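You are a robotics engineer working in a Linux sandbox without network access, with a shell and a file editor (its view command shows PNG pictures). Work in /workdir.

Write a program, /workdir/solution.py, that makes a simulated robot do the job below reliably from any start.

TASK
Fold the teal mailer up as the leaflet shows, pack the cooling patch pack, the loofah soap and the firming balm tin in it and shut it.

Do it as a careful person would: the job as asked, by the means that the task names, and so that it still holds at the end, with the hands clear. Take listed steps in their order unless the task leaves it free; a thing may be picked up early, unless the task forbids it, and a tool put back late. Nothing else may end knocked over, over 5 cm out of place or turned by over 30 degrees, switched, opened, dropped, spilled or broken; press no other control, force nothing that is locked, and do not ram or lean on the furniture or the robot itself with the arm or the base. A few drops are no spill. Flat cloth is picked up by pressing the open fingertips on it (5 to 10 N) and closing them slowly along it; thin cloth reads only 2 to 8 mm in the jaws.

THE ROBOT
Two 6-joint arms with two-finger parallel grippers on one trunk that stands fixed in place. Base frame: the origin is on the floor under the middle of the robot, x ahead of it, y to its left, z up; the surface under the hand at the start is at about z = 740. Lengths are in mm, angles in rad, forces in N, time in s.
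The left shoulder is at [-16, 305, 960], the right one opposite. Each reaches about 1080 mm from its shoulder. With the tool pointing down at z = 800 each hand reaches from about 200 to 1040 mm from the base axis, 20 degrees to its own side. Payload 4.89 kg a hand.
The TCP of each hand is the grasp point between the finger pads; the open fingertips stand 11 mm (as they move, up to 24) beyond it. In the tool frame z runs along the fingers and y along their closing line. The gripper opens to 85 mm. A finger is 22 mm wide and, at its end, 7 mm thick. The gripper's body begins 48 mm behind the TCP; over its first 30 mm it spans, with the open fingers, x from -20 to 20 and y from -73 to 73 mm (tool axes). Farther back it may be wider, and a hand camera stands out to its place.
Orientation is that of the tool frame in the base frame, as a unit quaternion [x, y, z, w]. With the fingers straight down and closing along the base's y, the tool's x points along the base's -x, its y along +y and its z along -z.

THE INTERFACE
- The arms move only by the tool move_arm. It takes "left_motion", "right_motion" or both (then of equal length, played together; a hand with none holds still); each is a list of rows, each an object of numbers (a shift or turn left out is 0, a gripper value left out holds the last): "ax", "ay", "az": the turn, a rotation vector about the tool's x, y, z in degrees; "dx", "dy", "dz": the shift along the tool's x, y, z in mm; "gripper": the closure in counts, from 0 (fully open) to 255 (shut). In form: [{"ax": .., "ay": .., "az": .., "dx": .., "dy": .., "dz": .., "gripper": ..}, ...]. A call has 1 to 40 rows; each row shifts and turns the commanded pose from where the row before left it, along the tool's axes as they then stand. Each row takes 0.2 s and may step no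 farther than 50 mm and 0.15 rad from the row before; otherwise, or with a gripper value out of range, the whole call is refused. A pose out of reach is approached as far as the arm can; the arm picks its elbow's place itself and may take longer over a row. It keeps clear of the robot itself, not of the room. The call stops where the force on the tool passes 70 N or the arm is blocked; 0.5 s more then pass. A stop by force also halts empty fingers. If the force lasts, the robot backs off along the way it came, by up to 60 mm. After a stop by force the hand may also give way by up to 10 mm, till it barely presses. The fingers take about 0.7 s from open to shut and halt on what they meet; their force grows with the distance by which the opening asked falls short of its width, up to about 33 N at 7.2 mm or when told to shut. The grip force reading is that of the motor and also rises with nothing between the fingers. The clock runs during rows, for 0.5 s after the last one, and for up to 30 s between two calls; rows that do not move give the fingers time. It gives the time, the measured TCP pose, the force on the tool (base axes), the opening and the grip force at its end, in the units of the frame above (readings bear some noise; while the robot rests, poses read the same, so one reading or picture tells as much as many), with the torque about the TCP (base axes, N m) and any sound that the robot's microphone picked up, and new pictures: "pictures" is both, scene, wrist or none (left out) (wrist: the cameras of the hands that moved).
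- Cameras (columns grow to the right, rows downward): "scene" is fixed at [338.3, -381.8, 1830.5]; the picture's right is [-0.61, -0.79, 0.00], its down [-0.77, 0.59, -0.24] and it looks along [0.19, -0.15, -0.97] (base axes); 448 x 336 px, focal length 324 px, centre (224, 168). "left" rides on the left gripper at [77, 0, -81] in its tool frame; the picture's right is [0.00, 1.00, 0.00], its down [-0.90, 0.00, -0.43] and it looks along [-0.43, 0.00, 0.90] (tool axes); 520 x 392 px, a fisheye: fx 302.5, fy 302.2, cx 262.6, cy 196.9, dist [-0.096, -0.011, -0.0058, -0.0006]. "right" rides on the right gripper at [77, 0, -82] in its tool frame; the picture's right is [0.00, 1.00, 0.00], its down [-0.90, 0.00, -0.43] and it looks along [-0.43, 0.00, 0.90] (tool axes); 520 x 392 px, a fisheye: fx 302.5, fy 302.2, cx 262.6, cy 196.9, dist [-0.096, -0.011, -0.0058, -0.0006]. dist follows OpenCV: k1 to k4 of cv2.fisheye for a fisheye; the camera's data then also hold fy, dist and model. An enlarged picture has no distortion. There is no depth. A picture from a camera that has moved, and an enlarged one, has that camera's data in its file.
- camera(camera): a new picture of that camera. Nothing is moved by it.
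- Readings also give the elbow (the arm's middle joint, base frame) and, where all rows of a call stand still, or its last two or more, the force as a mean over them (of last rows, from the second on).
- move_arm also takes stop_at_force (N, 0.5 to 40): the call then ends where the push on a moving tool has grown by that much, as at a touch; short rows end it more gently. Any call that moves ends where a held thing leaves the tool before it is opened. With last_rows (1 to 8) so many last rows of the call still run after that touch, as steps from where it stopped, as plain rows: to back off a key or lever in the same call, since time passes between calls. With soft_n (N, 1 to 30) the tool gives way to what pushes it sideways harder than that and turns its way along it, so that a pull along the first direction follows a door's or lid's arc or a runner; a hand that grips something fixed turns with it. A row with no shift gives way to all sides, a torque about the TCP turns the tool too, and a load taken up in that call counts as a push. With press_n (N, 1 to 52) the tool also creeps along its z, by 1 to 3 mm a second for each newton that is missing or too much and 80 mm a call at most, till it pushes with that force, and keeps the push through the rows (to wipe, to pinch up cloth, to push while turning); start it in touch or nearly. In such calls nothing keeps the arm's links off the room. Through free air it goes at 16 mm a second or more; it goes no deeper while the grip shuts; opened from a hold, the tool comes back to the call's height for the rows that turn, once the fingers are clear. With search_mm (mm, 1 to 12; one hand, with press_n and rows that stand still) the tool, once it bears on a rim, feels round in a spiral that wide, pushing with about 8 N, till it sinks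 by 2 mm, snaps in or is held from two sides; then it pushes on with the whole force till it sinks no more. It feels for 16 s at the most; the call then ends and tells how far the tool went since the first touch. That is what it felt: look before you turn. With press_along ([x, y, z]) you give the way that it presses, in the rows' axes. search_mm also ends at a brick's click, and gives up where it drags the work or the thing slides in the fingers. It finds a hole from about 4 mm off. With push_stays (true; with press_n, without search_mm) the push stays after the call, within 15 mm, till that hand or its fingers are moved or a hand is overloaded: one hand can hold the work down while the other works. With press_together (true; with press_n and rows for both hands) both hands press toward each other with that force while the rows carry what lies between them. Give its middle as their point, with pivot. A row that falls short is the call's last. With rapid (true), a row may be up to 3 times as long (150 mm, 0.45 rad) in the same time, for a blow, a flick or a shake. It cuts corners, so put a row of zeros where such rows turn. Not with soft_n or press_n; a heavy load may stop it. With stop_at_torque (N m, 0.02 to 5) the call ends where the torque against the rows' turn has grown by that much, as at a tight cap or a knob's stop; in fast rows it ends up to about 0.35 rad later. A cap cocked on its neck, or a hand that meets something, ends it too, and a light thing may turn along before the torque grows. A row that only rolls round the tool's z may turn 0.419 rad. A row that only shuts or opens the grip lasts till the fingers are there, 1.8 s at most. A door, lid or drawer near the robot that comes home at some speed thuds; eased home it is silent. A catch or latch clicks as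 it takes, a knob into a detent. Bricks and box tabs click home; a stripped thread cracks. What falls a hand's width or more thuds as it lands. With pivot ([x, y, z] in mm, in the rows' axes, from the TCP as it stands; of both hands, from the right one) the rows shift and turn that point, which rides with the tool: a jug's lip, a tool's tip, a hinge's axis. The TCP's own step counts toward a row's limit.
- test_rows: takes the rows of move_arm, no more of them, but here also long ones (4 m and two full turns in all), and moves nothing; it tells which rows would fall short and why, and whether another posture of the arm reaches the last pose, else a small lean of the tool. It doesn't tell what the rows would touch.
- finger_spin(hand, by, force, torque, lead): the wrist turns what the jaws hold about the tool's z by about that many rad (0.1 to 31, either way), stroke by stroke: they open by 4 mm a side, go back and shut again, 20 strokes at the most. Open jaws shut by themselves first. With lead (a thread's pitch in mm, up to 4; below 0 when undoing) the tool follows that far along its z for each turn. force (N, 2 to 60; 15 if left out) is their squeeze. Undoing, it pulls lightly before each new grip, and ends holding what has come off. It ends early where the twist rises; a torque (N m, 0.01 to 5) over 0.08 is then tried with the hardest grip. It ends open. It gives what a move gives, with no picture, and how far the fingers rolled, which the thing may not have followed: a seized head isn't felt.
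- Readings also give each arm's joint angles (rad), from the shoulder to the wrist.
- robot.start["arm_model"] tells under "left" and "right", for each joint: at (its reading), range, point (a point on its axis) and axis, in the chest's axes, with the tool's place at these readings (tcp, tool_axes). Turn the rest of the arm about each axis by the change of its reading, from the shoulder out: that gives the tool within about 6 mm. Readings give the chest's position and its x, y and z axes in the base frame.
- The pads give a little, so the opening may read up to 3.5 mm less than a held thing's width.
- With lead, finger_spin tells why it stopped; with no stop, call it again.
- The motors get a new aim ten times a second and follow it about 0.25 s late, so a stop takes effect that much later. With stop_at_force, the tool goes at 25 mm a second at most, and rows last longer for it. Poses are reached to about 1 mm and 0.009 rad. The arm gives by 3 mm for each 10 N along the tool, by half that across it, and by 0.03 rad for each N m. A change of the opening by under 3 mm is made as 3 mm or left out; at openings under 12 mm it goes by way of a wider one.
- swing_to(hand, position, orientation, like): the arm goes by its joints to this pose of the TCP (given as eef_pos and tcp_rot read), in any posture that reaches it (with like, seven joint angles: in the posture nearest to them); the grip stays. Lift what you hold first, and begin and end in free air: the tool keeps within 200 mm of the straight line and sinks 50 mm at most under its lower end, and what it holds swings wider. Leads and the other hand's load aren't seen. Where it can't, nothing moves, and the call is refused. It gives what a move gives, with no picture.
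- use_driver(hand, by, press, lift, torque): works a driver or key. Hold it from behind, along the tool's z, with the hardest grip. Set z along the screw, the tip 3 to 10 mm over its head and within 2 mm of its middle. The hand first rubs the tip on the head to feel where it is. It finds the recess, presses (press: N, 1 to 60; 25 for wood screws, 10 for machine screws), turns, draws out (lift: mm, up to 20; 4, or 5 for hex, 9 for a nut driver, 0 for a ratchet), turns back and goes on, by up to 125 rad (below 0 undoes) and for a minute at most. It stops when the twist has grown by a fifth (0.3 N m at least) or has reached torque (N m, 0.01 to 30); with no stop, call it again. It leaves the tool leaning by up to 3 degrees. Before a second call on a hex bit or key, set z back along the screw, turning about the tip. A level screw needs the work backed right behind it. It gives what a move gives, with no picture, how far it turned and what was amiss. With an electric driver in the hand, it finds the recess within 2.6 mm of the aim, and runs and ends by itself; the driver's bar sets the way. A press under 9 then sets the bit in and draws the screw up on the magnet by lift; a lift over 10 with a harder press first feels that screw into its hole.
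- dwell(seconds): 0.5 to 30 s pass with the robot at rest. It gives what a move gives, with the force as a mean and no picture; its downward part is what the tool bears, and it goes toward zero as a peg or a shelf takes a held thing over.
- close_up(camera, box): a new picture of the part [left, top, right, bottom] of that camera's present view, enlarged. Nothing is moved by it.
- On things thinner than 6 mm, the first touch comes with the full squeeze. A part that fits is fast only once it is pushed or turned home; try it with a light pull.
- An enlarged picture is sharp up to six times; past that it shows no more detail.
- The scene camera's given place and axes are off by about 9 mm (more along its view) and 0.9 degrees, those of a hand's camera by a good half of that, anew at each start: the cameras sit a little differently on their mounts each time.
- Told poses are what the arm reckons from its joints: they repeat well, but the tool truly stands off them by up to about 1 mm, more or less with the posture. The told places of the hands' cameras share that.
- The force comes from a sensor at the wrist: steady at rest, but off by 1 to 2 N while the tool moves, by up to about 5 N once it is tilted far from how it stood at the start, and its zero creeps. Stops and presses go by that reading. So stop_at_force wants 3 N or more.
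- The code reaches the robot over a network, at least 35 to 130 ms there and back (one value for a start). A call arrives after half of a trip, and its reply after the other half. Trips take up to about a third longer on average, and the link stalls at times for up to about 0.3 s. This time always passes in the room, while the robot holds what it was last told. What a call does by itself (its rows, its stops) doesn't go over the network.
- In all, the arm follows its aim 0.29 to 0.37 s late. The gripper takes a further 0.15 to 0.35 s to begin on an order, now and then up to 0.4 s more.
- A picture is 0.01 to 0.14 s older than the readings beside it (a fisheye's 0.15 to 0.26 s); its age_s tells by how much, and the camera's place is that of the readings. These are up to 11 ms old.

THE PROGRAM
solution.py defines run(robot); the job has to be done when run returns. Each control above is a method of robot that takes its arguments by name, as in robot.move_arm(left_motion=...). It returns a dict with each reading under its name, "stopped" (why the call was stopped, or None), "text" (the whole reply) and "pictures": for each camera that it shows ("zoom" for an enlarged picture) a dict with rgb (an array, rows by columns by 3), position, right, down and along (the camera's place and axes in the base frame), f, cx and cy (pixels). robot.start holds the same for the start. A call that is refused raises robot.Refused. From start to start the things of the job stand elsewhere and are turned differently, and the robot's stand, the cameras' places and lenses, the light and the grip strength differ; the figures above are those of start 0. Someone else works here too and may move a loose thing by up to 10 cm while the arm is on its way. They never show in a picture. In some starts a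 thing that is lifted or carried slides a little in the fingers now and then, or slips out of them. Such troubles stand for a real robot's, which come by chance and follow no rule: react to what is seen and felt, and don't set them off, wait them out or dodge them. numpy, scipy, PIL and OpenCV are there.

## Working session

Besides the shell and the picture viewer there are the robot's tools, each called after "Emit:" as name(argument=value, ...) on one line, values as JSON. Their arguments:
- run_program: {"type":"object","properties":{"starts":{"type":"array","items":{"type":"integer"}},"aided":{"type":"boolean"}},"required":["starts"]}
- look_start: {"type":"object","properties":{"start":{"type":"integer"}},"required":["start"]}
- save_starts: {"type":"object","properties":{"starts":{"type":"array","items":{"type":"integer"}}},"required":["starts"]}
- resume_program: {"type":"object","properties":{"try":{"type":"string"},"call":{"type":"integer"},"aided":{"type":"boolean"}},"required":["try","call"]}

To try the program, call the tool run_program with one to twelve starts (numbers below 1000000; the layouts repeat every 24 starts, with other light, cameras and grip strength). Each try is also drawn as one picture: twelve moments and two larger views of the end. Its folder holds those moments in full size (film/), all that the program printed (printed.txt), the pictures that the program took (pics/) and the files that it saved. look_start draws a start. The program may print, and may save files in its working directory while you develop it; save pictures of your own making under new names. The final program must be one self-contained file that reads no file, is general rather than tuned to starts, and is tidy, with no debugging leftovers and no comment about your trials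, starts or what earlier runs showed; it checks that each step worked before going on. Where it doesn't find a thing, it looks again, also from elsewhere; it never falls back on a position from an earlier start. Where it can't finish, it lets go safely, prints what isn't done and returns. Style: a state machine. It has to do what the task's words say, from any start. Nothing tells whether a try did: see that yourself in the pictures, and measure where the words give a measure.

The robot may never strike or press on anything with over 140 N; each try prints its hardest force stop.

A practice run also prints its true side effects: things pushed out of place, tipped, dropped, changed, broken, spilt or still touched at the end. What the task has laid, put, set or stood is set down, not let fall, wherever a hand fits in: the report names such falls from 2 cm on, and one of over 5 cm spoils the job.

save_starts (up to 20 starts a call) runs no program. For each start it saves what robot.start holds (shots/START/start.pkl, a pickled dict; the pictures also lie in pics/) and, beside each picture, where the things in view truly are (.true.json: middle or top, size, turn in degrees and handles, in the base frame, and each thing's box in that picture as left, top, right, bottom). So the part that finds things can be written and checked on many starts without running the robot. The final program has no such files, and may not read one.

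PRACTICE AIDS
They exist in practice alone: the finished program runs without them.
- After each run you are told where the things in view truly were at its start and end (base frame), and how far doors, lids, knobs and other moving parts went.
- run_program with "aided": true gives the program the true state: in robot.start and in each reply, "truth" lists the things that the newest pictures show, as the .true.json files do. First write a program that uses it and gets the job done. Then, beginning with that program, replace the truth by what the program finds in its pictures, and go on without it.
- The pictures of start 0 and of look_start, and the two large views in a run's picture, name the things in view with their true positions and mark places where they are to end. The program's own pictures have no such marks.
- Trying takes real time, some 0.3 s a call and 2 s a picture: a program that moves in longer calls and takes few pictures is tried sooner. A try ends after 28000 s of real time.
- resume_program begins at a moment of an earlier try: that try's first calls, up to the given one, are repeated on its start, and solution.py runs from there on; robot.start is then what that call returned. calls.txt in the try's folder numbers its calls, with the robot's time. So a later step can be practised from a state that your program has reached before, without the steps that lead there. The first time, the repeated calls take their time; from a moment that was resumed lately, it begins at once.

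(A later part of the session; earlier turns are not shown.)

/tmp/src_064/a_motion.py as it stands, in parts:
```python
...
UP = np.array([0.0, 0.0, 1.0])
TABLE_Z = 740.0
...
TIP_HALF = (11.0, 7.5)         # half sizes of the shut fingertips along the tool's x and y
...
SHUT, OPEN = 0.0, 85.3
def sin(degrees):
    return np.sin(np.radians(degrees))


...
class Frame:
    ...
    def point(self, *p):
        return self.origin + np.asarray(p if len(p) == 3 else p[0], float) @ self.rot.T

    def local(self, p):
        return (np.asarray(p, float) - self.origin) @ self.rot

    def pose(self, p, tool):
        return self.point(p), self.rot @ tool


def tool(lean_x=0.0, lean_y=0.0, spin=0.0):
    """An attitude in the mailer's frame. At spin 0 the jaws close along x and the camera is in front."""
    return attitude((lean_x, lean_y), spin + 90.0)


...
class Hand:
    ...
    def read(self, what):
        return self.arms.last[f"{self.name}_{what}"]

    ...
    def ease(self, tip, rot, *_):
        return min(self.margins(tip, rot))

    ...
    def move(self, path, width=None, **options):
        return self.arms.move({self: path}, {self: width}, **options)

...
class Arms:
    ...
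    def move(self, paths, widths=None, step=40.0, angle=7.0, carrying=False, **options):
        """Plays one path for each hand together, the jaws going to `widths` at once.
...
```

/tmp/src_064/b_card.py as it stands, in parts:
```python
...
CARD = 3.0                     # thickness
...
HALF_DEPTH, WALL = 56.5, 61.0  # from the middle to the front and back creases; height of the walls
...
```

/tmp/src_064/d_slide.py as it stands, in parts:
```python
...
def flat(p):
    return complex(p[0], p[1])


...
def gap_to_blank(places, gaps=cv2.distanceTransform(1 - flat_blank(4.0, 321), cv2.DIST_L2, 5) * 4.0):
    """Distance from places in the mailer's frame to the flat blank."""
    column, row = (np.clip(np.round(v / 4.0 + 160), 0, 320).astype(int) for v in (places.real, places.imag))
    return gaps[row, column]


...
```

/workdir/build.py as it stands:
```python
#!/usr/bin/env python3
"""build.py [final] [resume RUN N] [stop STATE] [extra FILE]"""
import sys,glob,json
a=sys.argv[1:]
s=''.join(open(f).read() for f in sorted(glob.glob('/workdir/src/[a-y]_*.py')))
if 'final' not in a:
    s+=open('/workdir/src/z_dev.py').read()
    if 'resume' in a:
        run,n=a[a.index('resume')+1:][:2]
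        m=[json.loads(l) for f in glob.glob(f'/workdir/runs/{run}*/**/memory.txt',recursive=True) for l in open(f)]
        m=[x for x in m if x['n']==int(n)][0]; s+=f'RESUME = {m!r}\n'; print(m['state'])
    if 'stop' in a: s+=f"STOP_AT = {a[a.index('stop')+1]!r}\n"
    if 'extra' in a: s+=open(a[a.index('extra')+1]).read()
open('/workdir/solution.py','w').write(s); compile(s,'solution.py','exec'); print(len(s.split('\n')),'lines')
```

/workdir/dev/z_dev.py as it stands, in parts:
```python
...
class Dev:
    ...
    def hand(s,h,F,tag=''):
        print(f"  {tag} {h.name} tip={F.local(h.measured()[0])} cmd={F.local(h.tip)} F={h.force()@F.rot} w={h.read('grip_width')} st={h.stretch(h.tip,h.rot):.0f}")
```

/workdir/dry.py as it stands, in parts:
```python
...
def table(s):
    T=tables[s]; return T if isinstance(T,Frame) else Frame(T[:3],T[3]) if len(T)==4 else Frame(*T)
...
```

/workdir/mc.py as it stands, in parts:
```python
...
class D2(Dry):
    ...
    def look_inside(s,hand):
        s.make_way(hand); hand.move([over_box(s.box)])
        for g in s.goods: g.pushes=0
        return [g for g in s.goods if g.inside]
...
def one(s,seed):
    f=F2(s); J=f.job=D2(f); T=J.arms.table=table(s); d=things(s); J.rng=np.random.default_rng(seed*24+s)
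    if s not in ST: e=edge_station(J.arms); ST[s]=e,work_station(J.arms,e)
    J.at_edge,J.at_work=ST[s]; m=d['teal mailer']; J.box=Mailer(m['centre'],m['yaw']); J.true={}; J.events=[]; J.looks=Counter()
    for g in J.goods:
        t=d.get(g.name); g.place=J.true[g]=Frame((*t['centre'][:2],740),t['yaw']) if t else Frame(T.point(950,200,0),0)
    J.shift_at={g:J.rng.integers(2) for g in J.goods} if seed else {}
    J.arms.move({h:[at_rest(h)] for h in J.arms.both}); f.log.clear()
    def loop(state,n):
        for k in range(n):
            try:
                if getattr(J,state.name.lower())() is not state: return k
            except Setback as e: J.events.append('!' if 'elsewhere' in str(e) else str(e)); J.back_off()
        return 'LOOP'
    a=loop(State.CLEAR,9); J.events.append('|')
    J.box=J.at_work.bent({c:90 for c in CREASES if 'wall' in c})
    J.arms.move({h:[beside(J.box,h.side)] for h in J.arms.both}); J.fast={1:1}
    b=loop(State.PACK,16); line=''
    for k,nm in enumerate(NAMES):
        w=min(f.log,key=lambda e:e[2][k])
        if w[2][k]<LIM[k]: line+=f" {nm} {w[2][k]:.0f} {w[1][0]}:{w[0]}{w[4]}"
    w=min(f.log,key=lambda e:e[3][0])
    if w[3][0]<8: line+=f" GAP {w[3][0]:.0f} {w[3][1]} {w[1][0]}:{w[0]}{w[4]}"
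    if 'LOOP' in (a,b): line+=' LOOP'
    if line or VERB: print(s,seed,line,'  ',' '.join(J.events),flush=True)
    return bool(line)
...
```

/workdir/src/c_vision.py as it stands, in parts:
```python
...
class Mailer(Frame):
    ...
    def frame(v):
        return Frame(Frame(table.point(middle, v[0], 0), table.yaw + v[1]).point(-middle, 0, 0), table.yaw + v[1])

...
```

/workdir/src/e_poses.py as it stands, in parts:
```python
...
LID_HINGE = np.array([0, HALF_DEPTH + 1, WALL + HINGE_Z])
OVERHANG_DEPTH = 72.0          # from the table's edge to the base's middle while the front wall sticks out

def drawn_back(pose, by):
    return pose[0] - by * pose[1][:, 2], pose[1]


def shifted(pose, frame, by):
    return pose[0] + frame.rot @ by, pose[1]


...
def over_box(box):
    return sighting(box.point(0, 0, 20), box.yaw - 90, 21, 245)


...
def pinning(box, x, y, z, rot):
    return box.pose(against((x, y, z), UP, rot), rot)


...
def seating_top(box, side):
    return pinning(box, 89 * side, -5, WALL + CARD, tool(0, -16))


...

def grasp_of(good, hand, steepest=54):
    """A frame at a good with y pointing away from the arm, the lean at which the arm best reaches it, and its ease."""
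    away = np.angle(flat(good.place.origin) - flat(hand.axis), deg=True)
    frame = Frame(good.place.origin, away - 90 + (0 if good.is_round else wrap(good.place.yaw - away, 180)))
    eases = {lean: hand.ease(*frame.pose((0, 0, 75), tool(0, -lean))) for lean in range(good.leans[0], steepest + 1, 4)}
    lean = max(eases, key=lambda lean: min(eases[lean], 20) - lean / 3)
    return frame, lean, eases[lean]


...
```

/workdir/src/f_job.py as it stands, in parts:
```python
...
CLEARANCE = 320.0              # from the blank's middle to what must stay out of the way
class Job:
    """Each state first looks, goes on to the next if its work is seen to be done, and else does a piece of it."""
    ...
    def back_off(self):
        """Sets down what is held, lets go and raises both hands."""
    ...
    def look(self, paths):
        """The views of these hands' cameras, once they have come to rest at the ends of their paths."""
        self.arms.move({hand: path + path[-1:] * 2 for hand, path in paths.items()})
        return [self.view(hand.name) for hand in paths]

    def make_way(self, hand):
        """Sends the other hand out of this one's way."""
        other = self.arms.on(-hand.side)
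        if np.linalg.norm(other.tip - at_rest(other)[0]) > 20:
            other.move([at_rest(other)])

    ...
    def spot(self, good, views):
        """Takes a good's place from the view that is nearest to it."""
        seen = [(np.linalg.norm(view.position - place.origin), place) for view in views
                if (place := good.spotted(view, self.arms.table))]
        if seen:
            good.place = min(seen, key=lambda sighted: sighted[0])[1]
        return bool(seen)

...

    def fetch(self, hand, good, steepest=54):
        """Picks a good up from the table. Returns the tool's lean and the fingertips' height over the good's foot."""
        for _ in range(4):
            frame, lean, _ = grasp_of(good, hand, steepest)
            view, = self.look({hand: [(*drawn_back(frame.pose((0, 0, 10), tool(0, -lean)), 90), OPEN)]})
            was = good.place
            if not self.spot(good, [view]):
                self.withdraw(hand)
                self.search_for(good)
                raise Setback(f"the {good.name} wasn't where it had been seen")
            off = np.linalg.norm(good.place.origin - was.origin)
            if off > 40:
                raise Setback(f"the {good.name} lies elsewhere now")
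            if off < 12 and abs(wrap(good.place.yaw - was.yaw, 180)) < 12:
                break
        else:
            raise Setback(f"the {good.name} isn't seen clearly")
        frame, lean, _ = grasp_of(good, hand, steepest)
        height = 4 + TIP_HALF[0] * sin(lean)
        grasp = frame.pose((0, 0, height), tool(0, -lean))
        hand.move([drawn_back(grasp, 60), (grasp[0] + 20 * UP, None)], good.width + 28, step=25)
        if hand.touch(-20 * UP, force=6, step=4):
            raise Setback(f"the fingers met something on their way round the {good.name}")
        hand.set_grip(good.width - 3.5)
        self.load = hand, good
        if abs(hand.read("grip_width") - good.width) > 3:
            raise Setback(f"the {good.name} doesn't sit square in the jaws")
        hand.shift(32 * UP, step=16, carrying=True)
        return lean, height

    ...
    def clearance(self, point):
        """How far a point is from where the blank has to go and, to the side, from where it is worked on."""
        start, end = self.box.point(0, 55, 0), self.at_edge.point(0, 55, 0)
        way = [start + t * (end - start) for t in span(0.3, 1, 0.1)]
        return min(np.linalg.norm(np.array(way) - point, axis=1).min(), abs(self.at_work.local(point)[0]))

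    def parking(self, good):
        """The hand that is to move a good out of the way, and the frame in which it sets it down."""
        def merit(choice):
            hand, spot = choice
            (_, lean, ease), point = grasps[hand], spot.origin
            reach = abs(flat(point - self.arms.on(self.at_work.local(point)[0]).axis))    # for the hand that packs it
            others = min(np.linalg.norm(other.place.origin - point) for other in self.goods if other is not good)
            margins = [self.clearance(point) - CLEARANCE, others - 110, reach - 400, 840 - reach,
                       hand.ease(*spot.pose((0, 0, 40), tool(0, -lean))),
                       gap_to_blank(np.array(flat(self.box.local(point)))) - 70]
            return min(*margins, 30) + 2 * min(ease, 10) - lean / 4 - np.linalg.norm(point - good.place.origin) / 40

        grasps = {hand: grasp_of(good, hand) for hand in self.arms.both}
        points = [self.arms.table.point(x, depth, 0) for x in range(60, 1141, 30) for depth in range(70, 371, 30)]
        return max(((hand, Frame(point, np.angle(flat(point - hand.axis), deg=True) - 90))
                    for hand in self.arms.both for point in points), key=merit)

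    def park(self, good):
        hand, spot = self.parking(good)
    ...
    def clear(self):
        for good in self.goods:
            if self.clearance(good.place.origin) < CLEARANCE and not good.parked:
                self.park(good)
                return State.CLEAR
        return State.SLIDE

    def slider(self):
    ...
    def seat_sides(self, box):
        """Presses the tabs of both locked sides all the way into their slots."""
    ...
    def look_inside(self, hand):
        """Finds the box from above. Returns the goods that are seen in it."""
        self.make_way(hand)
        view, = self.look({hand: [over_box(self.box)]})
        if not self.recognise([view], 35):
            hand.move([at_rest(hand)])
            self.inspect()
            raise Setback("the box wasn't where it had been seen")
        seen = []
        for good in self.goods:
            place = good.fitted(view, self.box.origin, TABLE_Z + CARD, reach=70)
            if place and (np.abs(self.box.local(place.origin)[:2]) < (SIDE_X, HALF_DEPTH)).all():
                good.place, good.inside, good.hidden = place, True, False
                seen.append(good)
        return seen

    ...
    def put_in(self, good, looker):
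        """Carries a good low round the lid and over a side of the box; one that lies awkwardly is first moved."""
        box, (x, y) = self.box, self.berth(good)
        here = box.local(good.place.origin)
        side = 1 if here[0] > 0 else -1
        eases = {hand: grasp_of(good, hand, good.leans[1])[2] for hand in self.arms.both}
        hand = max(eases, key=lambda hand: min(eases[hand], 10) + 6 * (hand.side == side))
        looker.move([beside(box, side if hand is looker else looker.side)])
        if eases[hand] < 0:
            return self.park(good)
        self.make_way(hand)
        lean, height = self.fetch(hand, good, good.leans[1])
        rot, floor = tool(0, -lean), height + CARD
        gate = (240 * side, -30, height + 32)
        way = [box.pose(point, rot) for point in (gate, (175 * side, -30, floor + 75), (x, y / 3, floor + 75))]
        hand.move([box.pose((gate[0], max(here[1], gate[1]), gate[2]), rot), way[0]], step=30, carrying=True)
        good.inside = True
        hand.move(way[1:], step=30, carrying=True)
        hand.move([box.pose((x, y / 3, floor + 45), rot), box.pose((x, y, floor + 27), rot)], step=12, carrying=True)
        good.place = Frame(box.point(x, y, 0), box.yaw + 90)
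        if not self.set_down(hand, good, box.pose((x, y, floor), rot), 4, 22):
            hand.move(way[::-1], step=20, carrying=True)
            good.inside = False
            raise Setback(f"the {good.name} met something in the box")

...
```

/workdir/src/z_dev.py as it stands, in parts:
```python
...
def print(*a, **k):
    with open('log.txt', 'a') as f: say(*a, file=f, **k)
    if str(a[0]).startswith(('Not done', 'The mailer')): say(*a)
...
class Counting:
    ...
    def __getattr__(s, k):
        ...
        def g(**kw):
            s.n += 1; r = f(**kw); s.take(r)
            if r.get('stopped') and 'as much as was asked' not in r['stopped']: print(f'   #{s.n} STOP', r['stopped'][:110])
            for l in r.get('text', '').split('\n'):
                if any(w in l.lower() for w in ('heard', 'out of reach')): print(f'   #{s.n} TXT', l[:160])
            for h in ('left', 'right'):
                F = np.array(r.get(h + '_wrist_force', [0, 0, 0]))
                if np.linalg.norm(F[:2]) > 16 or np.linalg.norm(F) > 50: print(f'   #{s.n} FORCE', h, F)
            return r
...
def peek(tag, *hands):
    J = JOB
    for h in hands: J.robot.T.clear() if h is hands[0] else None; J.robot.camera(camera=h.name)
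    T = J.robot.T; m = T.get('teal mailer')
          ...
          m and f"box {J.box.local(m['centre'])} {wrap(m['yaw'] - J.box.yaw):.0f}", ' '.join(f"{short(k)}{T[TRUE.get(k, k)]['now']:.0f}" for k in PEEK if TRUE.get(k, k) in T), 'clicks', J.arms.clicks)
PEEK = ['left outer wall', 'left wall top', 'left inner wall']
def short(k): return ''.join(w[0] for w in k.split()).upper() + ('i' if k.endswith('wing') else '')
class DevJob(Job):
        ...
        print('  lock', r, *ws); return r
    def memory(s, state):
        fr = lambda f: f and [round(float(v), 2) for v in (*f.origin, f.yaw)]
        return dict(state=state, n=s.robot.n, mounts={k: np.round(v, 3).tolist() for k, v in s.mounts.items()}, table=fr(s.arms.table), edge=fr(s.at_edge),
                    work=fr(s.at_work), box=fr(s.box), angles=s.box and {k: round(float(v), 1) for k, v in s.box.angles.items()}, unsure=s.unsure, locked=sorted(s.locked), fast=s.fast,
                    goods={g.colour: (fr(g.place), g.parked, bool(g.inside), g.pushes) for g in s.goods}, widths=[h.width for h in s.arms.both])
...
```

```bash
cd /workdir && (python3 mc.py 14 0 1 2 3 4 5 6 7 8 9 10 11 > /tmp/mc1.txt 2>&1 & python3 mc.py 14 12 13 14 15 16 17 18 19 20 21 22 23 > /tmp/mc2.txt 2>&1; wait); cat /tmp/mc1.txt /tmp/mc2.txt | cut -c1-260
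```

```text
1 2  GAP 6 hand r:look_inside:50[106.  38. 176.]    ! lb[-352.   29.] ly[-331.  -93.] | ! rp[15. 26.] lb[-16.   4.] ! ly[  6. -13.]
1 4  GAP 6 hand r:look_inside:50[106.  38. 176.]    lb[-352.   29.] ! ly[-331.  -93.] | ! rp[15. 26.] ! lb[-16.   4.] ly[  6. -13.]
1 5  GAP 6 hand r:look_inside:50[106.  38. 176.]    lb[-352.   29.] ! ly[-331.  -93.] | ! rp[15. 26.] ! lb[-16.   4.] ly[  6. -13.]
1 10  GAP 6 hand r:look_inside:50[106.  38. 176.]    ! lb[-365.   57.] ! ly[-343.  -65.] | ! rp[15. 26.] lb[-16.   4.] ly[  6. -13.]
1 13  GAP 6 hand r:look_inside:50[106.  38. 176.]    lb[-352.   29.] ! ly[-331.  -93.] | ! rp[15. 26.] ! lb[-16.   4.] ly[  6. -13.]
3 1  GAP 0 hand r:look_inside:50[131.  71. 189.]    lb[-352.   29.] ! ly[-331.  -93.] | ! rp[15. 26.] ! lb[-16.   4.] ly[  6. -13.]
3 2  GAP 0 hand r:look_inside:50[131.  71. 189.]    lb[-352.   29.] ly[-331.  -93.] | ! rp[15. 26.] ! lb[-16.   4.] ! ly[  6. -13.]
3 5  GAP 0 hand r:look_inside:50[131.  71. 189.]    lb[-352.   29.] ly[-331.  -93.] | ! rp[15. 26.] ! lb[-16.   4.] ! ry[  6. -13.]
3 6  GAP 0 hand r:look_inside:50[131.  71. 189.]    lb[-352.   29.] ! ly[-331.  -93.] | ! rp[15. 26.] ! lb[-16.   4.] ly[  6. -13.]
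3 8  GAP 0 hand r:look_inside:50[131.  71. 189.]    ! lb[-352.   29.] ! ly[-331.  -93.] | ! rp[15. 26.] lb[-16.   4.] ly[  6. -13.]
3 9  GAP 0 hand r:look_inside:50[131.  71. 189.]    lb[-352.   29.] ly[-331.  -93.] | ! rp[15. 26.] ! lb[-16.   4.] ! ly[  6. -13.]
3 12  GAP 0 hand r:look_inside:50[131.  71. 189.]    ! lb[-355.  -38.] ! ly[-349.   96.] | ! rp[15. 26.] lb[-16.   4.] ly[  6. -13.]
9 2  stretch -30 r:fetch:1220[389. 344.  13.] GAP 0 hand r:look_inside:50[129.  57. 189.]    lb[-367.   12.] ly[-516.  -22.] | ! rp[322.  89.] rp[15. 26.] ! lb[-16.   4.] ! ly[  6. -13.]
9 3  stretch -34 r:fetch:1220[379. 349.  13.] GAP 0 hand r:look_inside:50[129.  57. 189.]    ! ! ly[-516.  -22.] | ! rp[-357.  -82.] lp[15. 26.] lb[-16.   4.] ly[  6. -13.]
9 4  GAP 0 hand r:look_inside:50[129.  57. 189.]    lb[-367.   12.] ly[-516.  -22.] | ! rp[15. 26.] ! lb[-16.   4.] ! ly[  6. -13.]
9 8  GAP 0 hand r:look_inside:50[129.  57. 189.]    lb[-367.   12.] ! | ! rp[15. 26.] ! lb[-16.   4.] ly[  6. -13.]
9 11  stretch -25 r:fetch:1220[421. 334.  13.] GAP 0 hand r:look_inside:50[129.  57. 189.]    ! lb[-367.   12.] ! ly[-516.  -22.] | ! rp[322.  89.] rp[15. 26.] lb[-16.   4.] ly[  6. -13.]
9 12  GAP 0 hand r:look_inside:50[129.  57. 189.]    ! lb[-382.  -28.] ly[-528.    6.] | ! rp[15. 26.] lb[-16.   4.] ! ly[  6. -13.]
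9 13  stretch -30 r:fetch:1220[410. 341.  13.] GAP 0 hand r:look_inside:50[129.  57. 189.]    lb[-367.   12.] ! ly[-516.  -22.] | ! rp[322.  89.] rp[15. 26.] ! lb[-16.   4.] ly[  6. -13.]
11 12  shoulder -38 r:park:1269[ -33. -115.   37.]    rb[690. 150.] ! ry[ 720. -150.] | rp[15. 26.] ! rb[-16.   4.] ry[  5. -13.]
20 flagged
12 12  shoulder -17 l:fetch:1203[-421. -118.   99.]    lb[-364.  -42.] ly[-358.   92.] | ! rp[15. 26.] ! lb[-352.  -69.] lb[-16.   4.] ! ly[  6. -13.]
15 1  GAP 0 hand r:look_inside:50[105.  45. 171.]    rb[530. 270.] ! ry[680. 240.] | rp[15. 26.] ! rb[-16.   4.] ry[  6. -13.]
15 2  GAP 0 hand r:look_inside:50[105.  45. 171.]    rb[530. 270.] ry[680. 270.] | ! rp[15. 26.] ! rb[-16.   4.] ! ry[  6. -13.]
15 3  GAP 0 hand r:look_inside:50[105.  45. 171.]    rb[530. 270.] ! ry[680. 240.] | rp[15. 26.] ! rb[-16.   4.] ry[  6. -13.]
15 5  GAP 0 hand r:look_inside:50[105.  45. 171.]    rb[530. 270.] ry[680. 270.] | ! rp[15. 26.] ! rb[-16.   4.] ! ry[  6. -13.]
15 6  GAP 0 hand r:look_inside:50[105.  45. 171.]    rb[530. 270.] ! ry[680. 240.] | rp[15. 26.] ! rb[-16.   4.] ry[  6. -13.]
15 7  GAP 0 hand r:look_inside:50[105.  45. 171.]    rb[530. 270.] ry[680. 270.] | rp[15. 26.] ! rb[-16.   4.] ! ry[  6. -13.]
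15 9  GAP 0 hand r:look_inside:50[105.  45. 171.]    rb[530. 270.] ! ry[680. 240.] | ! rp[15. 26.] ! rb[-16.   4.] ry[  6. -13.]
15 10  GAP 0 hand r:look_inside:50[105.  45. 171.]    rb[530. 270.] ry[680. 270.] | ! rp[15. 26.] ! rb[-16.   4.] ! ry[  6. -13.]
15 13  GAP 0 hand r:look_inside:50[105.  45. 171.]    rb[530. 270.] ry[680. 270.] | ! rp[15. 26.] ! rb[-16.   4.] ! ry[  6. -13.]
17 2  GAP 4 hand r:look_inside:50[103.  41. 179.]    ! lb[-357.  115.] ly[-351.  -47.] | ! rp[15. 26.] lb[-16.   4.] ! ly[  6. -13.]
17 4  GAP 4 hand r:look_inside:50[103.  41. 179.]    ! lb[-357.  115.] ly[-351.  -47.] | ! rp[15. 26.] lb[-16.   4.] ! ly[  6. -13.]
17 5  GAP 4 hand r:look_inside:50[103.  41. 179.]    lb[-357.  115.] ! ly[-351.  -47.] | ! rp[15. 26.] ! lb[-16.   4.] ly[  6. -13.]
17 7  GAP 4 hand r:look_inside:50[103.  41. 179.]    ! lb[-357.  115.] ly[-351.  -47.] | ! rp[15. 26.] lb[-16.   4.] ! ly[  6. -13.]
17 9  GAP 4 hand r:look_inside:50[103.  41. 179.]    ! lb[-357.  115.] ! ly[-351.  -47.] | ! rp[15. 26.] lb[-16.   4.] ly[  6. -13.]
17 12  GAP 4 hand r:look_inside:50[103.  41. 179.]    lb[-357.  115.] ly[-351.  -47.] | ! rp[15. 26.] ! lb[-16.   4.] ! ly[  6. -13.]
21 2  GAP 5 hand r:look_inside:50[108.  37. 179.]    lb[-496.   31.] | ! rp[15. 26.] ! lb[-16.   4.] ly[  6. -13.]
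21 4  GAP 5 hand r:look_inside:50[108.  37. 179.]    lb[-496.   31.] | ! rp[15. 26.] ! lb[-16.   4.] ! ly[  6. -13.]
21 5  GAP 5 hand r:look_inside:50[108.  37. 179.]    lb[-496.   31.] | ! rp[15. 26.] ! lb[-16.   4.] ly[  6. -13.]
21 7  GAP 5 hand r:look_inside:50[108.  37. 179.]    ! lb[-496.   31.] | ! rp[15. 26.] lb[-16.   4.] ly[  6. -13.]
21 8  GAP 5 hand r:look_inside:50[108.  37. 179.]    lb[-496.   31.] | ! rp[15. 26.] ! lb[-16.   4.] ! ly[  6. -13.]
21 10  GAP 5 hand r:look_inside:50[108.  37. 179.]    ! lb[-496.   31.] | ! rp[15. 26.] lb[-16.   4.] ly[  6. -13.]
21 13  GAP 5 hand r:look_inside:50[108.  37. 179.]    lb[-496.   31.] | ! rp[15. 26.] ! lb[-16.   4.] ! ly[  6. -13.]
23 flagged
```

```bash
cd /workdir && python3 - <<'E'
p='src/f_job.py'; s=open(p).read()
def sub(a,b):
    global s
    assert s.count(a)==1,a
    s=s.replace(a,b)
sub('''        view, = self.look({hand: [over_box(self.box)]})
''','''        over, from_afar = over_box(self.box), hand.tip[2] > TABLE_Z + 220
        view, = self.look({hand: [shifted(over, self.box, 100 * UP)] * int(from_afar) + [over]})
''')
sub('''            margins = [self.clearance(point) - CLEARANCE, others - 110, reach - 400, 840 - reach,
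                       hand.ease(*spot.pose((0, 0, 40), tool(0, -lean))),
                       gap_to_blank(np.array(flat(self.box.local(point)))) - 70]
''','''            margins = [self.clearance(point) - CLEARANCE, others - 110, reach - 400, 840 - reach,
                       gap_to_blank(np.array(flat(self.box.local(point)))) - 70]
            margins += [hand.ease(point + t * (good.place.origin - point) + 40 * UP, spot.rot @ tool(0, -lean))
                        for t in (0, 0.3, 0.6)]
''')
open(p,'w').write(s)
p='mc.py'; s=open(p).read()
sub("s.make_way(hand); hand.move([over_box(s.box)])","s.make_way(hand); hand.move([shifted(over_box(s.box),s.box,100*UP)]*int(hand.tip[2]>960)+[over_box(s.box)])")
open(p,'w').write(s)
E
(python3 mc.py 14 0 1 2 3 4 5 6 7 8 9 10 11 > /tmp/mc1.txt 2>&1 & python3 mc.py 14 12 13 14 15 16 17 18 19 20 21 22 23 > /tmp/mc2.txt 2>&1; wait); cat /tmp/mc1.txt /tmp/mc2.txt | cut -c1-260
```

```text
9 2  stretch -30 r:fetch:1220[389. 344.  13.] GAP 3 hand r:look_inside:50[179.  47. 115.]    lb[-367.   12.] ly[-516.  -22.] | ! rp[322.  89.] rp[15. 26.] ! lb[-16.   4.] ! ly[  6. -13.]
9 3  stretch -34 r:fetch:1220[379. 349.  13.] GAP 0 hand r:park:1270[151. 215.  45.]    ! ! ly[-516.  -22.] | ! rp[-357.  -82.] lp[15. 26.] lb[-16.   4.] ly[  6. -13.]
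9 11  stretch -25 r:fetch:1220[421. 334.  13.] GAP 3 hand r:look_inside:50[179.  47. 115.]    ! lb[-367.   12.] ! ly[-516.  -22.] | ! rp[322.  89.] rp[15. 26.] lb[-16.   4.] ly[  6. -13.]
9 13  stretch -30 r:fetch:1220[410. 341.  13.] GAP 3 hand r:look_inside:50[179.  47. 115.]    lb[-367.   12.] ! ly[-516.  -22.] | ! rp[322.  89.] rp[15. 26.] ! lb[-16.   4.] ly[  6. -13.]
4 flagged
12 12  shoulder -17 r:fetch:1203[-421. -118.   99.]    lb[-364.  -42.] ly[-358.   92.] | ! rp[15. 26.] ! rb[-352.  -69.] lb[-16.   4.] ! ly[  6. -13.]
1 flagged
```

```bash
cd /workdir && python3 - <<'E'
p='src/f_job.py'; s=open(p).read()
def sub(a,b):
    global s
    assert s.count(a)==1,a
    s=s.replace(a,b)
sub('''            return self.park(good)
        self.make_way(hand)
''','''            self.park(good)
            return self.back_off()
        self.make_way(hand)
''')
sub('''        points = [self.arms.table.point(x, depth, 0) for x in range(60, 1141, 30) for depth in range(70, 371, 30)]
''','''        points = [self.arms.table.point(x, depth, 0) for x in range(60, 1141, 30) for depth in range(70, 371, 30)]
        if self.locked:                # the box stands in the way to its other side
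            side = np.sign(self.box.local(good.place.origin)[0])
            points = [point for point in points if side * self.box.local(point)[0] > CLEARANCE / 2] or points
''')
open(p,'w').write(s)
p='mc.py'; s=open(p).read()
sub("J.fast={1:1}","J.fast={1:1}; J.locked={1}")
sub("seed*24+s","seed*24+s+1000")
open(p,'w').write(s)
E
(python3 mc.py 14 0 1 2 3 4 5 6 7 8 9 10 11 > /tmp/mc1.txt 2>&1 & python3 mc.py 14 12 13 14 15 16 17 18 19 20 21 22 23 > /tmp/mc2.txt 2>&1; wait); cat /tmp/mc1.txt /tmp/mc2.txt | cut -c1-260
```

```text
1 11  stretch -4 r:fetch:1220[430. 318.  12.]    ! lb[-349.   96.] ! ly[-383.  -50.] | ! rp[15. 26.] lb[-16.   4.] ly[  6. -13.]
9 6  stretch -6 r:fetch:1220[388. 320.  13.]    ! lb[-367.   12.] ! ly[-516.  -22.] | ! rp[322.  89.] rp[15. 26.] lb[-16.   4.] ly[  6. -13.]
9 7  shoulder -44 r:fetch:1203[ 190. -406.  185.]    ! ! | rp[15. 26.] lb[-16.   4.] ry[-370.  -55.] ly[  6. -13.]
9 8  shoulder -18 r:fetch:1203[ 228. -401.  197.] GAP 6 arm r:set_down:47[-351.   52.   13.]    ! lb[-382.  -28.] ! | rp[15. 26.] lb[-16.   4.] ry[-351.   52.] ly[  6. -13.]
9 9  stretch -0 r:fetch:1220[373. 316.  13.]    lb[-367.   12.] ! ly[-516.  -22.] | ! rp[322.  89.] rp[15. 26.] ! lb[-16.   4.] ly[  6. -13.]
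10 7  stretch -6 r:fetch:1220[362. 338.  13.]    ! ! ly[-349.   96.] | rp[376.  91.] rp[15. 26.] ! lb[-16.   4.] ly[  5. -13.]
6 flagged
12 1  shoulder -21 r:fetch:1203[-389. -148.   99.]    ! ! ly[-358.   92.] | ! rp[15. 26.] rb[-352.  -69.] lb[-16.   4.] ly[  6. -13.]
12 9  shoulder -23 l:fetch:1203[-436. -135.  152.]    ! ly[-358.   92.] | rp[15. 26.] lb[-16.   4.] ! ly[  6. -13.]
12 11  shoulder -17 l:fetch:1203[-423. -135.  134.]    ! ! ly[-358.   92.] | rp[15. 26.] lb[-16.   4.] ly[  6. -13.]
12 12  shoulder -25 r:fetch:1203[-394. -149.   99.]    lb[-364.  -42.] ly[-358.   92.] | rp[15. 26.] ! rb[-352.  -69.] lb[-16.   4.] ! ly[  6. -13.]
14 6  shoulder -15 l:fetch:1203[-273. -254.   99.]    ! lb[-354.  -56.] ly[-325.   68.] | rp[15. 26.] lb[-16.   4.] ! ly[  6. -13.]
14 8  shoulder -39 l:fetch:1203[-332. -244.   99.]    ! lb[-354.  -56.] ! ly[-325.   68.] | ! rp[15. 26.] lb[-16.   4.] ly[  6. -13.]
17 11  stretch -4 r:fetch:1220[406. 309.  12.]    lb[-357.  115.] ly[-351.  -47.] | ! rp[15. 26.] ! lb[-16.   4.] ! ly[  6. -13.]
23 3  shoulder -32 r:fetch:1203[345. 164.  99.]    ! rb[840. 110.] ! ry[ 900. -100.] | ! rp[15. 26.] rb[-16.   4.] ry[  5. -13.]
8 flagged
```

```bash
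cd /workdir && python3 - <<'E'
p='src/e_poses.py'; s=open(p).read()
def sub(a,b):
    global s
    assert s.count(a)==1,a
    s=s.replace(a,b)
sub('''def grasp_of(good, hand, steepest=54):''','''def eyeing(frame, lean):
    """Where a hand looks at a good before it takes it."""
    return *drawn_back(frame.pose((0, 0, 10), tool(0, -lean)), 90), OPEN


def grasp_of(good, hand, steepest=54):''')
sub('''    eases = {lean: hand.ease(*frame.pose((0, 0, 75), tool(0, -lean))) for lean in range(good.leans[0], steepest + 1, 4)}
''','''    eases = {lean: min(hand.ease(*eyeing(frame, lean)), hand.ease(*frame.pose((0, 0, 12), tool(0, -lean))))
             for lean in range(good.leans[0], steepest + 1, 4)}
''')
open(p,'w').write(s)
p='src/f_job.py'; s=open(p).read()
sub('''            frame, lean, _ = grasp_of(good, hand, steepest)
            view, = self.look({hand: [(*drawn_back(frame.pose((0, 0, 10), tool(0, -lean)), 90), OPEN)]})
''','''            view, = self.look({hand: [eyeing(*grasp_of(good, hand, steepest)[:2])]})
''')
open(p,'w').write(s)
E
(python3 mc.py 14 0 1 2 3 4 5 6 7 8 9 10 11 > /tmp/mc1.txt 2>&1 & python3 mc.py 14 12 13 14 15 16 17 18 19 20 21 22 23 > /tmp/mc2.txt 2>&1; wait); cat /tmp/mc1.txt /tmp/mc2.txt | cut -c1-260; python3 mc.py 1 v
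```

```text
9 6  stretch -6 r:fetch:1225[388. 320.  13.]    ! lb[-367.   12.] ! ly[-516.  -22.] | ! rp[322.  89.] rp[15. 26.] lb[-16.   4.] ly[  6. -13.]
9 7  shoulder -44 r:fetch:1208[ 190. -406.  185.]    ! ! | rp[15. 26.] lb[-16.   4.] ry[-370.  -55.] ly[  6. -13.]
9 8  shoulder -18 r:fetch:1208[ 228. -401.  197.] GAP 6 arm r:set_down:47[-351.   52.   13.]    ! lb[-382.  -28.] ! | rp[15. 26.] lb[-16.   4.] ry[-351.   52.] ly[  6. -13.]
9 9  stretch -0 r:fetch:1225[373. 316.  13.]    lb[-367.   12.] ! ly[-516.  -22.] | ! rp[322.  89.] rp[15. 26.] ! lb[-16.   4.] ly[  6. -13.]
10 7  stretch -6 r:fetch:1225[362. 338.  13.]    ! ! ly[-349.   96.] | rp[376.  91.] rp[15. 26.] ! lb[-16.   4.] ly[  5. -13.]
5 flagged
12 1  shoulder -21 r:fetch:1208[-389. -148.   99.]    ! ! ly[-358.   92.] | ! rp[15. 26.] rb[-352.  -69.] lb[-16.   4.] ly[  6. -13.]
12 12  shoulder -25 r:fetch:1208[-394. -149.   99.]    lb[-364.  -42.] ly[-358.   92.] | rp[15. 26.] ! rb[-352.  -69.] lb[-16.   4.] ! ly[  6. -13.]
14 6  shoulder -15 l:fetch:1208[-273. -254.   99.]    ! lb[-354.  -56.] ly[-325.   68.] | rp[15. 26.] lb[-16.   4.] ! ly[  6. -13.]
14 8  shoulder -39 l:fetch:1208[-332. -244.   99.]    ! lb[-354.  -56.] ! ly[-325.   68.] | ! rp[15. 26.] lb[-16.   4.] ly[  6. -13.]
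23 3  shoulder -32 r:fetch:1208[345. 164.  99.]    ! rb[840. 110.] ! ry[ 900. -100.] | ! rp[15. 26.] rb[-16.   4.] ry[  5. -13.]
5 flagged
0 0     rb[620. 170.] ry[770. 140.] | rp[15. 26.] rb[-16.   4.] ry[  6. -13.]
1 0     lb[-352.   29.] ly[-331.  -93.] | rp[15. 26.] lb[-16.   4.] ly[  6. -13.]
2 0     rb[600. -30.] ry[690.  90.] | rp[15. 26.] rb[-16.   4.] ry[  6. -13.]
3 0     lb[-352.   29.] ly[-331.  -93.] | rp[15. 26.] lb[-16.   4.] ly[  6. -13.]
4 0     rb[740. -40.] ry[800. 110.] | rp[15. 26.] rb[-16.   4.] ry[  5. -13.]
5 0     rp[-355.  -38.] lb[-486.   35.] ly[-349.   96.] | lp[15. 26.] lb[-16.   4.] ly[  5. -13.]
6 0     rb[630. 170.] ry[750.  80.] | rp[15. 26.] rb[-16.   4.] ry[  5. -13.]
7 0     rp[376.  91.] lb[-355.  -38.] ly[-486.   35.] | rp[15. 26.] lb[-16.   4.] ly[  5. -13.]
8 0     rp[376.  91.] lb[-355.  -38.] ly[-486.   35.] | rp[15. 26.] lb[-16.   4.] ly[  5. -13.]
9 0     lb[-367.   12.] ly[-516.  -22.] | rp[15. 26.] lb[-16.   4.] ly[  6. -13.]
10 0     rp[-349.   96.] ly[-486.   35.] | lp[15. 26.] lb[-16.   4.] ly[  5. -13.]
11 0     rb[690. 150.] ry[840. 120.] | rp[15. 26.] rb[-16.   4.] ry[  5. -13.]
12 0     lb[-364.  -42.] ly[-358.   92.] | rp[15. 26.] lb[-16.   4.] ly[  6. -13.]
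13 0     rb[650. 140.] ry[800. 140.] | rp[15. 26.] rb[-16.   4.] ry[  6. -13.]
14 0     lb[-364.  -97.] ly[-351.   52.] | rp[15. 26.] lb[-16.   4.] ly[  6. -13.]
15 0     rb[530. 270.] ry[680. 270.] | rp[15. 26.] rb[-16.   4.] ry[  6. -13.]
16 0     rb[620. 170.] ry[ 710. -100.] | rp[15. 26.] rb[-16.   4.] ry[  6. -13.]
17 0     lb[-357.  115.] ly[-351.  -47.] | rp[15. 26.] lb[-16.   4.] ly[  6. -13.]
18 0     rb[710. 170.] ry[800.  20.] | rp[15. 26.] rb[-16.   4.] ry[  6. -13.]
19 0     rb[720. 170.] ry[ 690. -130.] | rp[15. 26.] rb[-16.   4.] ry[  6. -13.]
20 0     lp[-368.   41.] ly[-495.  -38.] | lp[15. 26.] lb[-16.   4.] ly[  5. -13.]
21 0     lb[-496.   31.] | rp[15. 26.] lb[-16.   4.] ly[  6. -13.]
22 0     lb[-496.   31.] | rp[15. 26.] lb[-16.   4.] ly[  6. -13.]
23 0     rb[840. 110.] ry[ 900. -130.] | rp[15. 26.] rb[-16.   4.] ry[  5. -13.]
0 flagged
```

```bash
cd /workdir && python3 - <<'E'
def sub(a,b,n=1):
    global s
    assert s.count(a)==n,(a,s.count(a))
    s=s.replace(a,b)
p='src/e_poses.py'; s=open(p).read()
sub("def grasp_of(good, hand, steepest=54):","def grasp_of(good, hand, leans=ANY_LEAN):")
sub('''    eases = {lean: min(hand.ease(*eyeing(frame, lean)), hand.ease(*frame.pose((0, 0, 12), tool(0, -lean))))
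             for lean in range(good.leans[0], steepest + 1, 4)}
    lean = max(eases, key=lambda lean: min(eases[lean], 20) - lean / 3)
''','''    eases = {lean: min(hand.ease(*eyeing(frame, lean)), hand.ease(*frame.pose((0, 0, 12), tool(0, -lean))))
             for lean in range(leans[0], leans[1] + 1, 4)}
    lean = max(eases, key=lambda lean: min(eases[lean], 20) - abs(lean - 10) / 3)
''')
sub("OVERHANG_DEPTH = 72.0 ","ANY_LEAN = (-34, 54)           # of a hand that takes a good from the table, toward its own shoulder\nOVERHANG_DEPTH = 72.0 ")
open(p,'w').write(s)
p='src/f_job.py'; s=open(p).read()
sub("def fetch(self, hand, good, steepest=54):","def fetch(self, hand, good, leans=ANY_LEAN):")
sub("grasp_of(good, hand, steepest)","grasp_of(good, hand, leans)",2)
sub("grasp_of(good, hand, good.leans[1])","grasp_of(good, hand, good.leans)")
sub("self.fetch(hand, good, good.leans[1])","self.fetch(hand, good, good.leans)")
sub("height = 4 + TIP_HALF[0] * sin(lean)","height = 4 + TIP_HALF[0] * sin(abs(lean))")
sub("- lean / 4 -","- abs(lean) / 4 -")
open(p,'w').write(s)
E
(python3 mc.py 14 0 1 2 3 4 5 6 7 8 9 10 11 > /tmp/mc1.txt 2>&1 & python3 mc.py 14 12 13 14 15 16 17 18 19 20 21 22 23 > /tmp/mc2.txt 2>&1; wait); cat /tmp/mc1.txt /tmp/mc2.txt | cut -c1-260
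```

```text
9 6  stretch -6 r:fetch:1226[388. 320.  13.]    ! lb[-367.   12.] ! ly[-516.  -22.] | ! rp[322.  89.] rp[15. 26.] lb[-16.   4.] ly[  6. -13.]
9 9  stretch -0 r:fetch:1226[373. 316.  13.]    lb[-367.   12.] ! ly[-516.  -22.] | ! rp[322.  89.] rp[15. 26.] ! lb[-16.   4.] ly[  6. -13.]
10 7  stretch -6 r:fetch:1226[362. 338.  13.]    ! ! ly[-349.   96.] | rp[376.  91.] rp[15. 26.] ! lb[-16.   4.] ly[  5. -13.]
3 flagged
0 flagged
```

```bash
cd /workdir && python3 - <<'E'
def sub(a,b,n=1):
    global s
    assert s.count(a)==n,(a,s.count(a))
    s=s.replace(a,b)
p='src/e_poses.py'; s=open(p).read()
sub("pinning(box, 89 * side, -5, WALL + CARD, tool(0, -16))","pinning(box, 83 * side, -5, WALL + CARD, tool(0, -16))")
open(p,'w').write(s)
p='src/z_dev.py'; s=open(p).read()
sub("""            for l in r.get('text', '').split('\\n'):""","""            if r.get('stopped') and kw.get('stop_at_force') == 12: print(f'   #{s.n} CAUGHT', r['stopped'][:60], len(kw.get('left_motion') or kw.get('right_motion')), *[(np.array(r[h + '_wrist_force']), np.array(r[h + '_eef_pos'])) for h in ('left', 'right') if h + '_motion' in kw])
            for l in r.get('text', '').split('\\n'):""")
sub("PEEK = ['left outer wall', 'left wall top', 'left inner wall']","PEEK = ['left wall top', 'left inner wall', 'right wall top', 'right inner wall']")
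sub("    def memory(s, state):","""    def seat_sides(s, box):
        peek('before seat', *s.arms.both); Job.seat_sides(s, box); peek('after seat', *s.arms.both)
    def memory(s, state):""")
open(p,'w').write(s)
E
./build.py
```

```text
1804 lines
```

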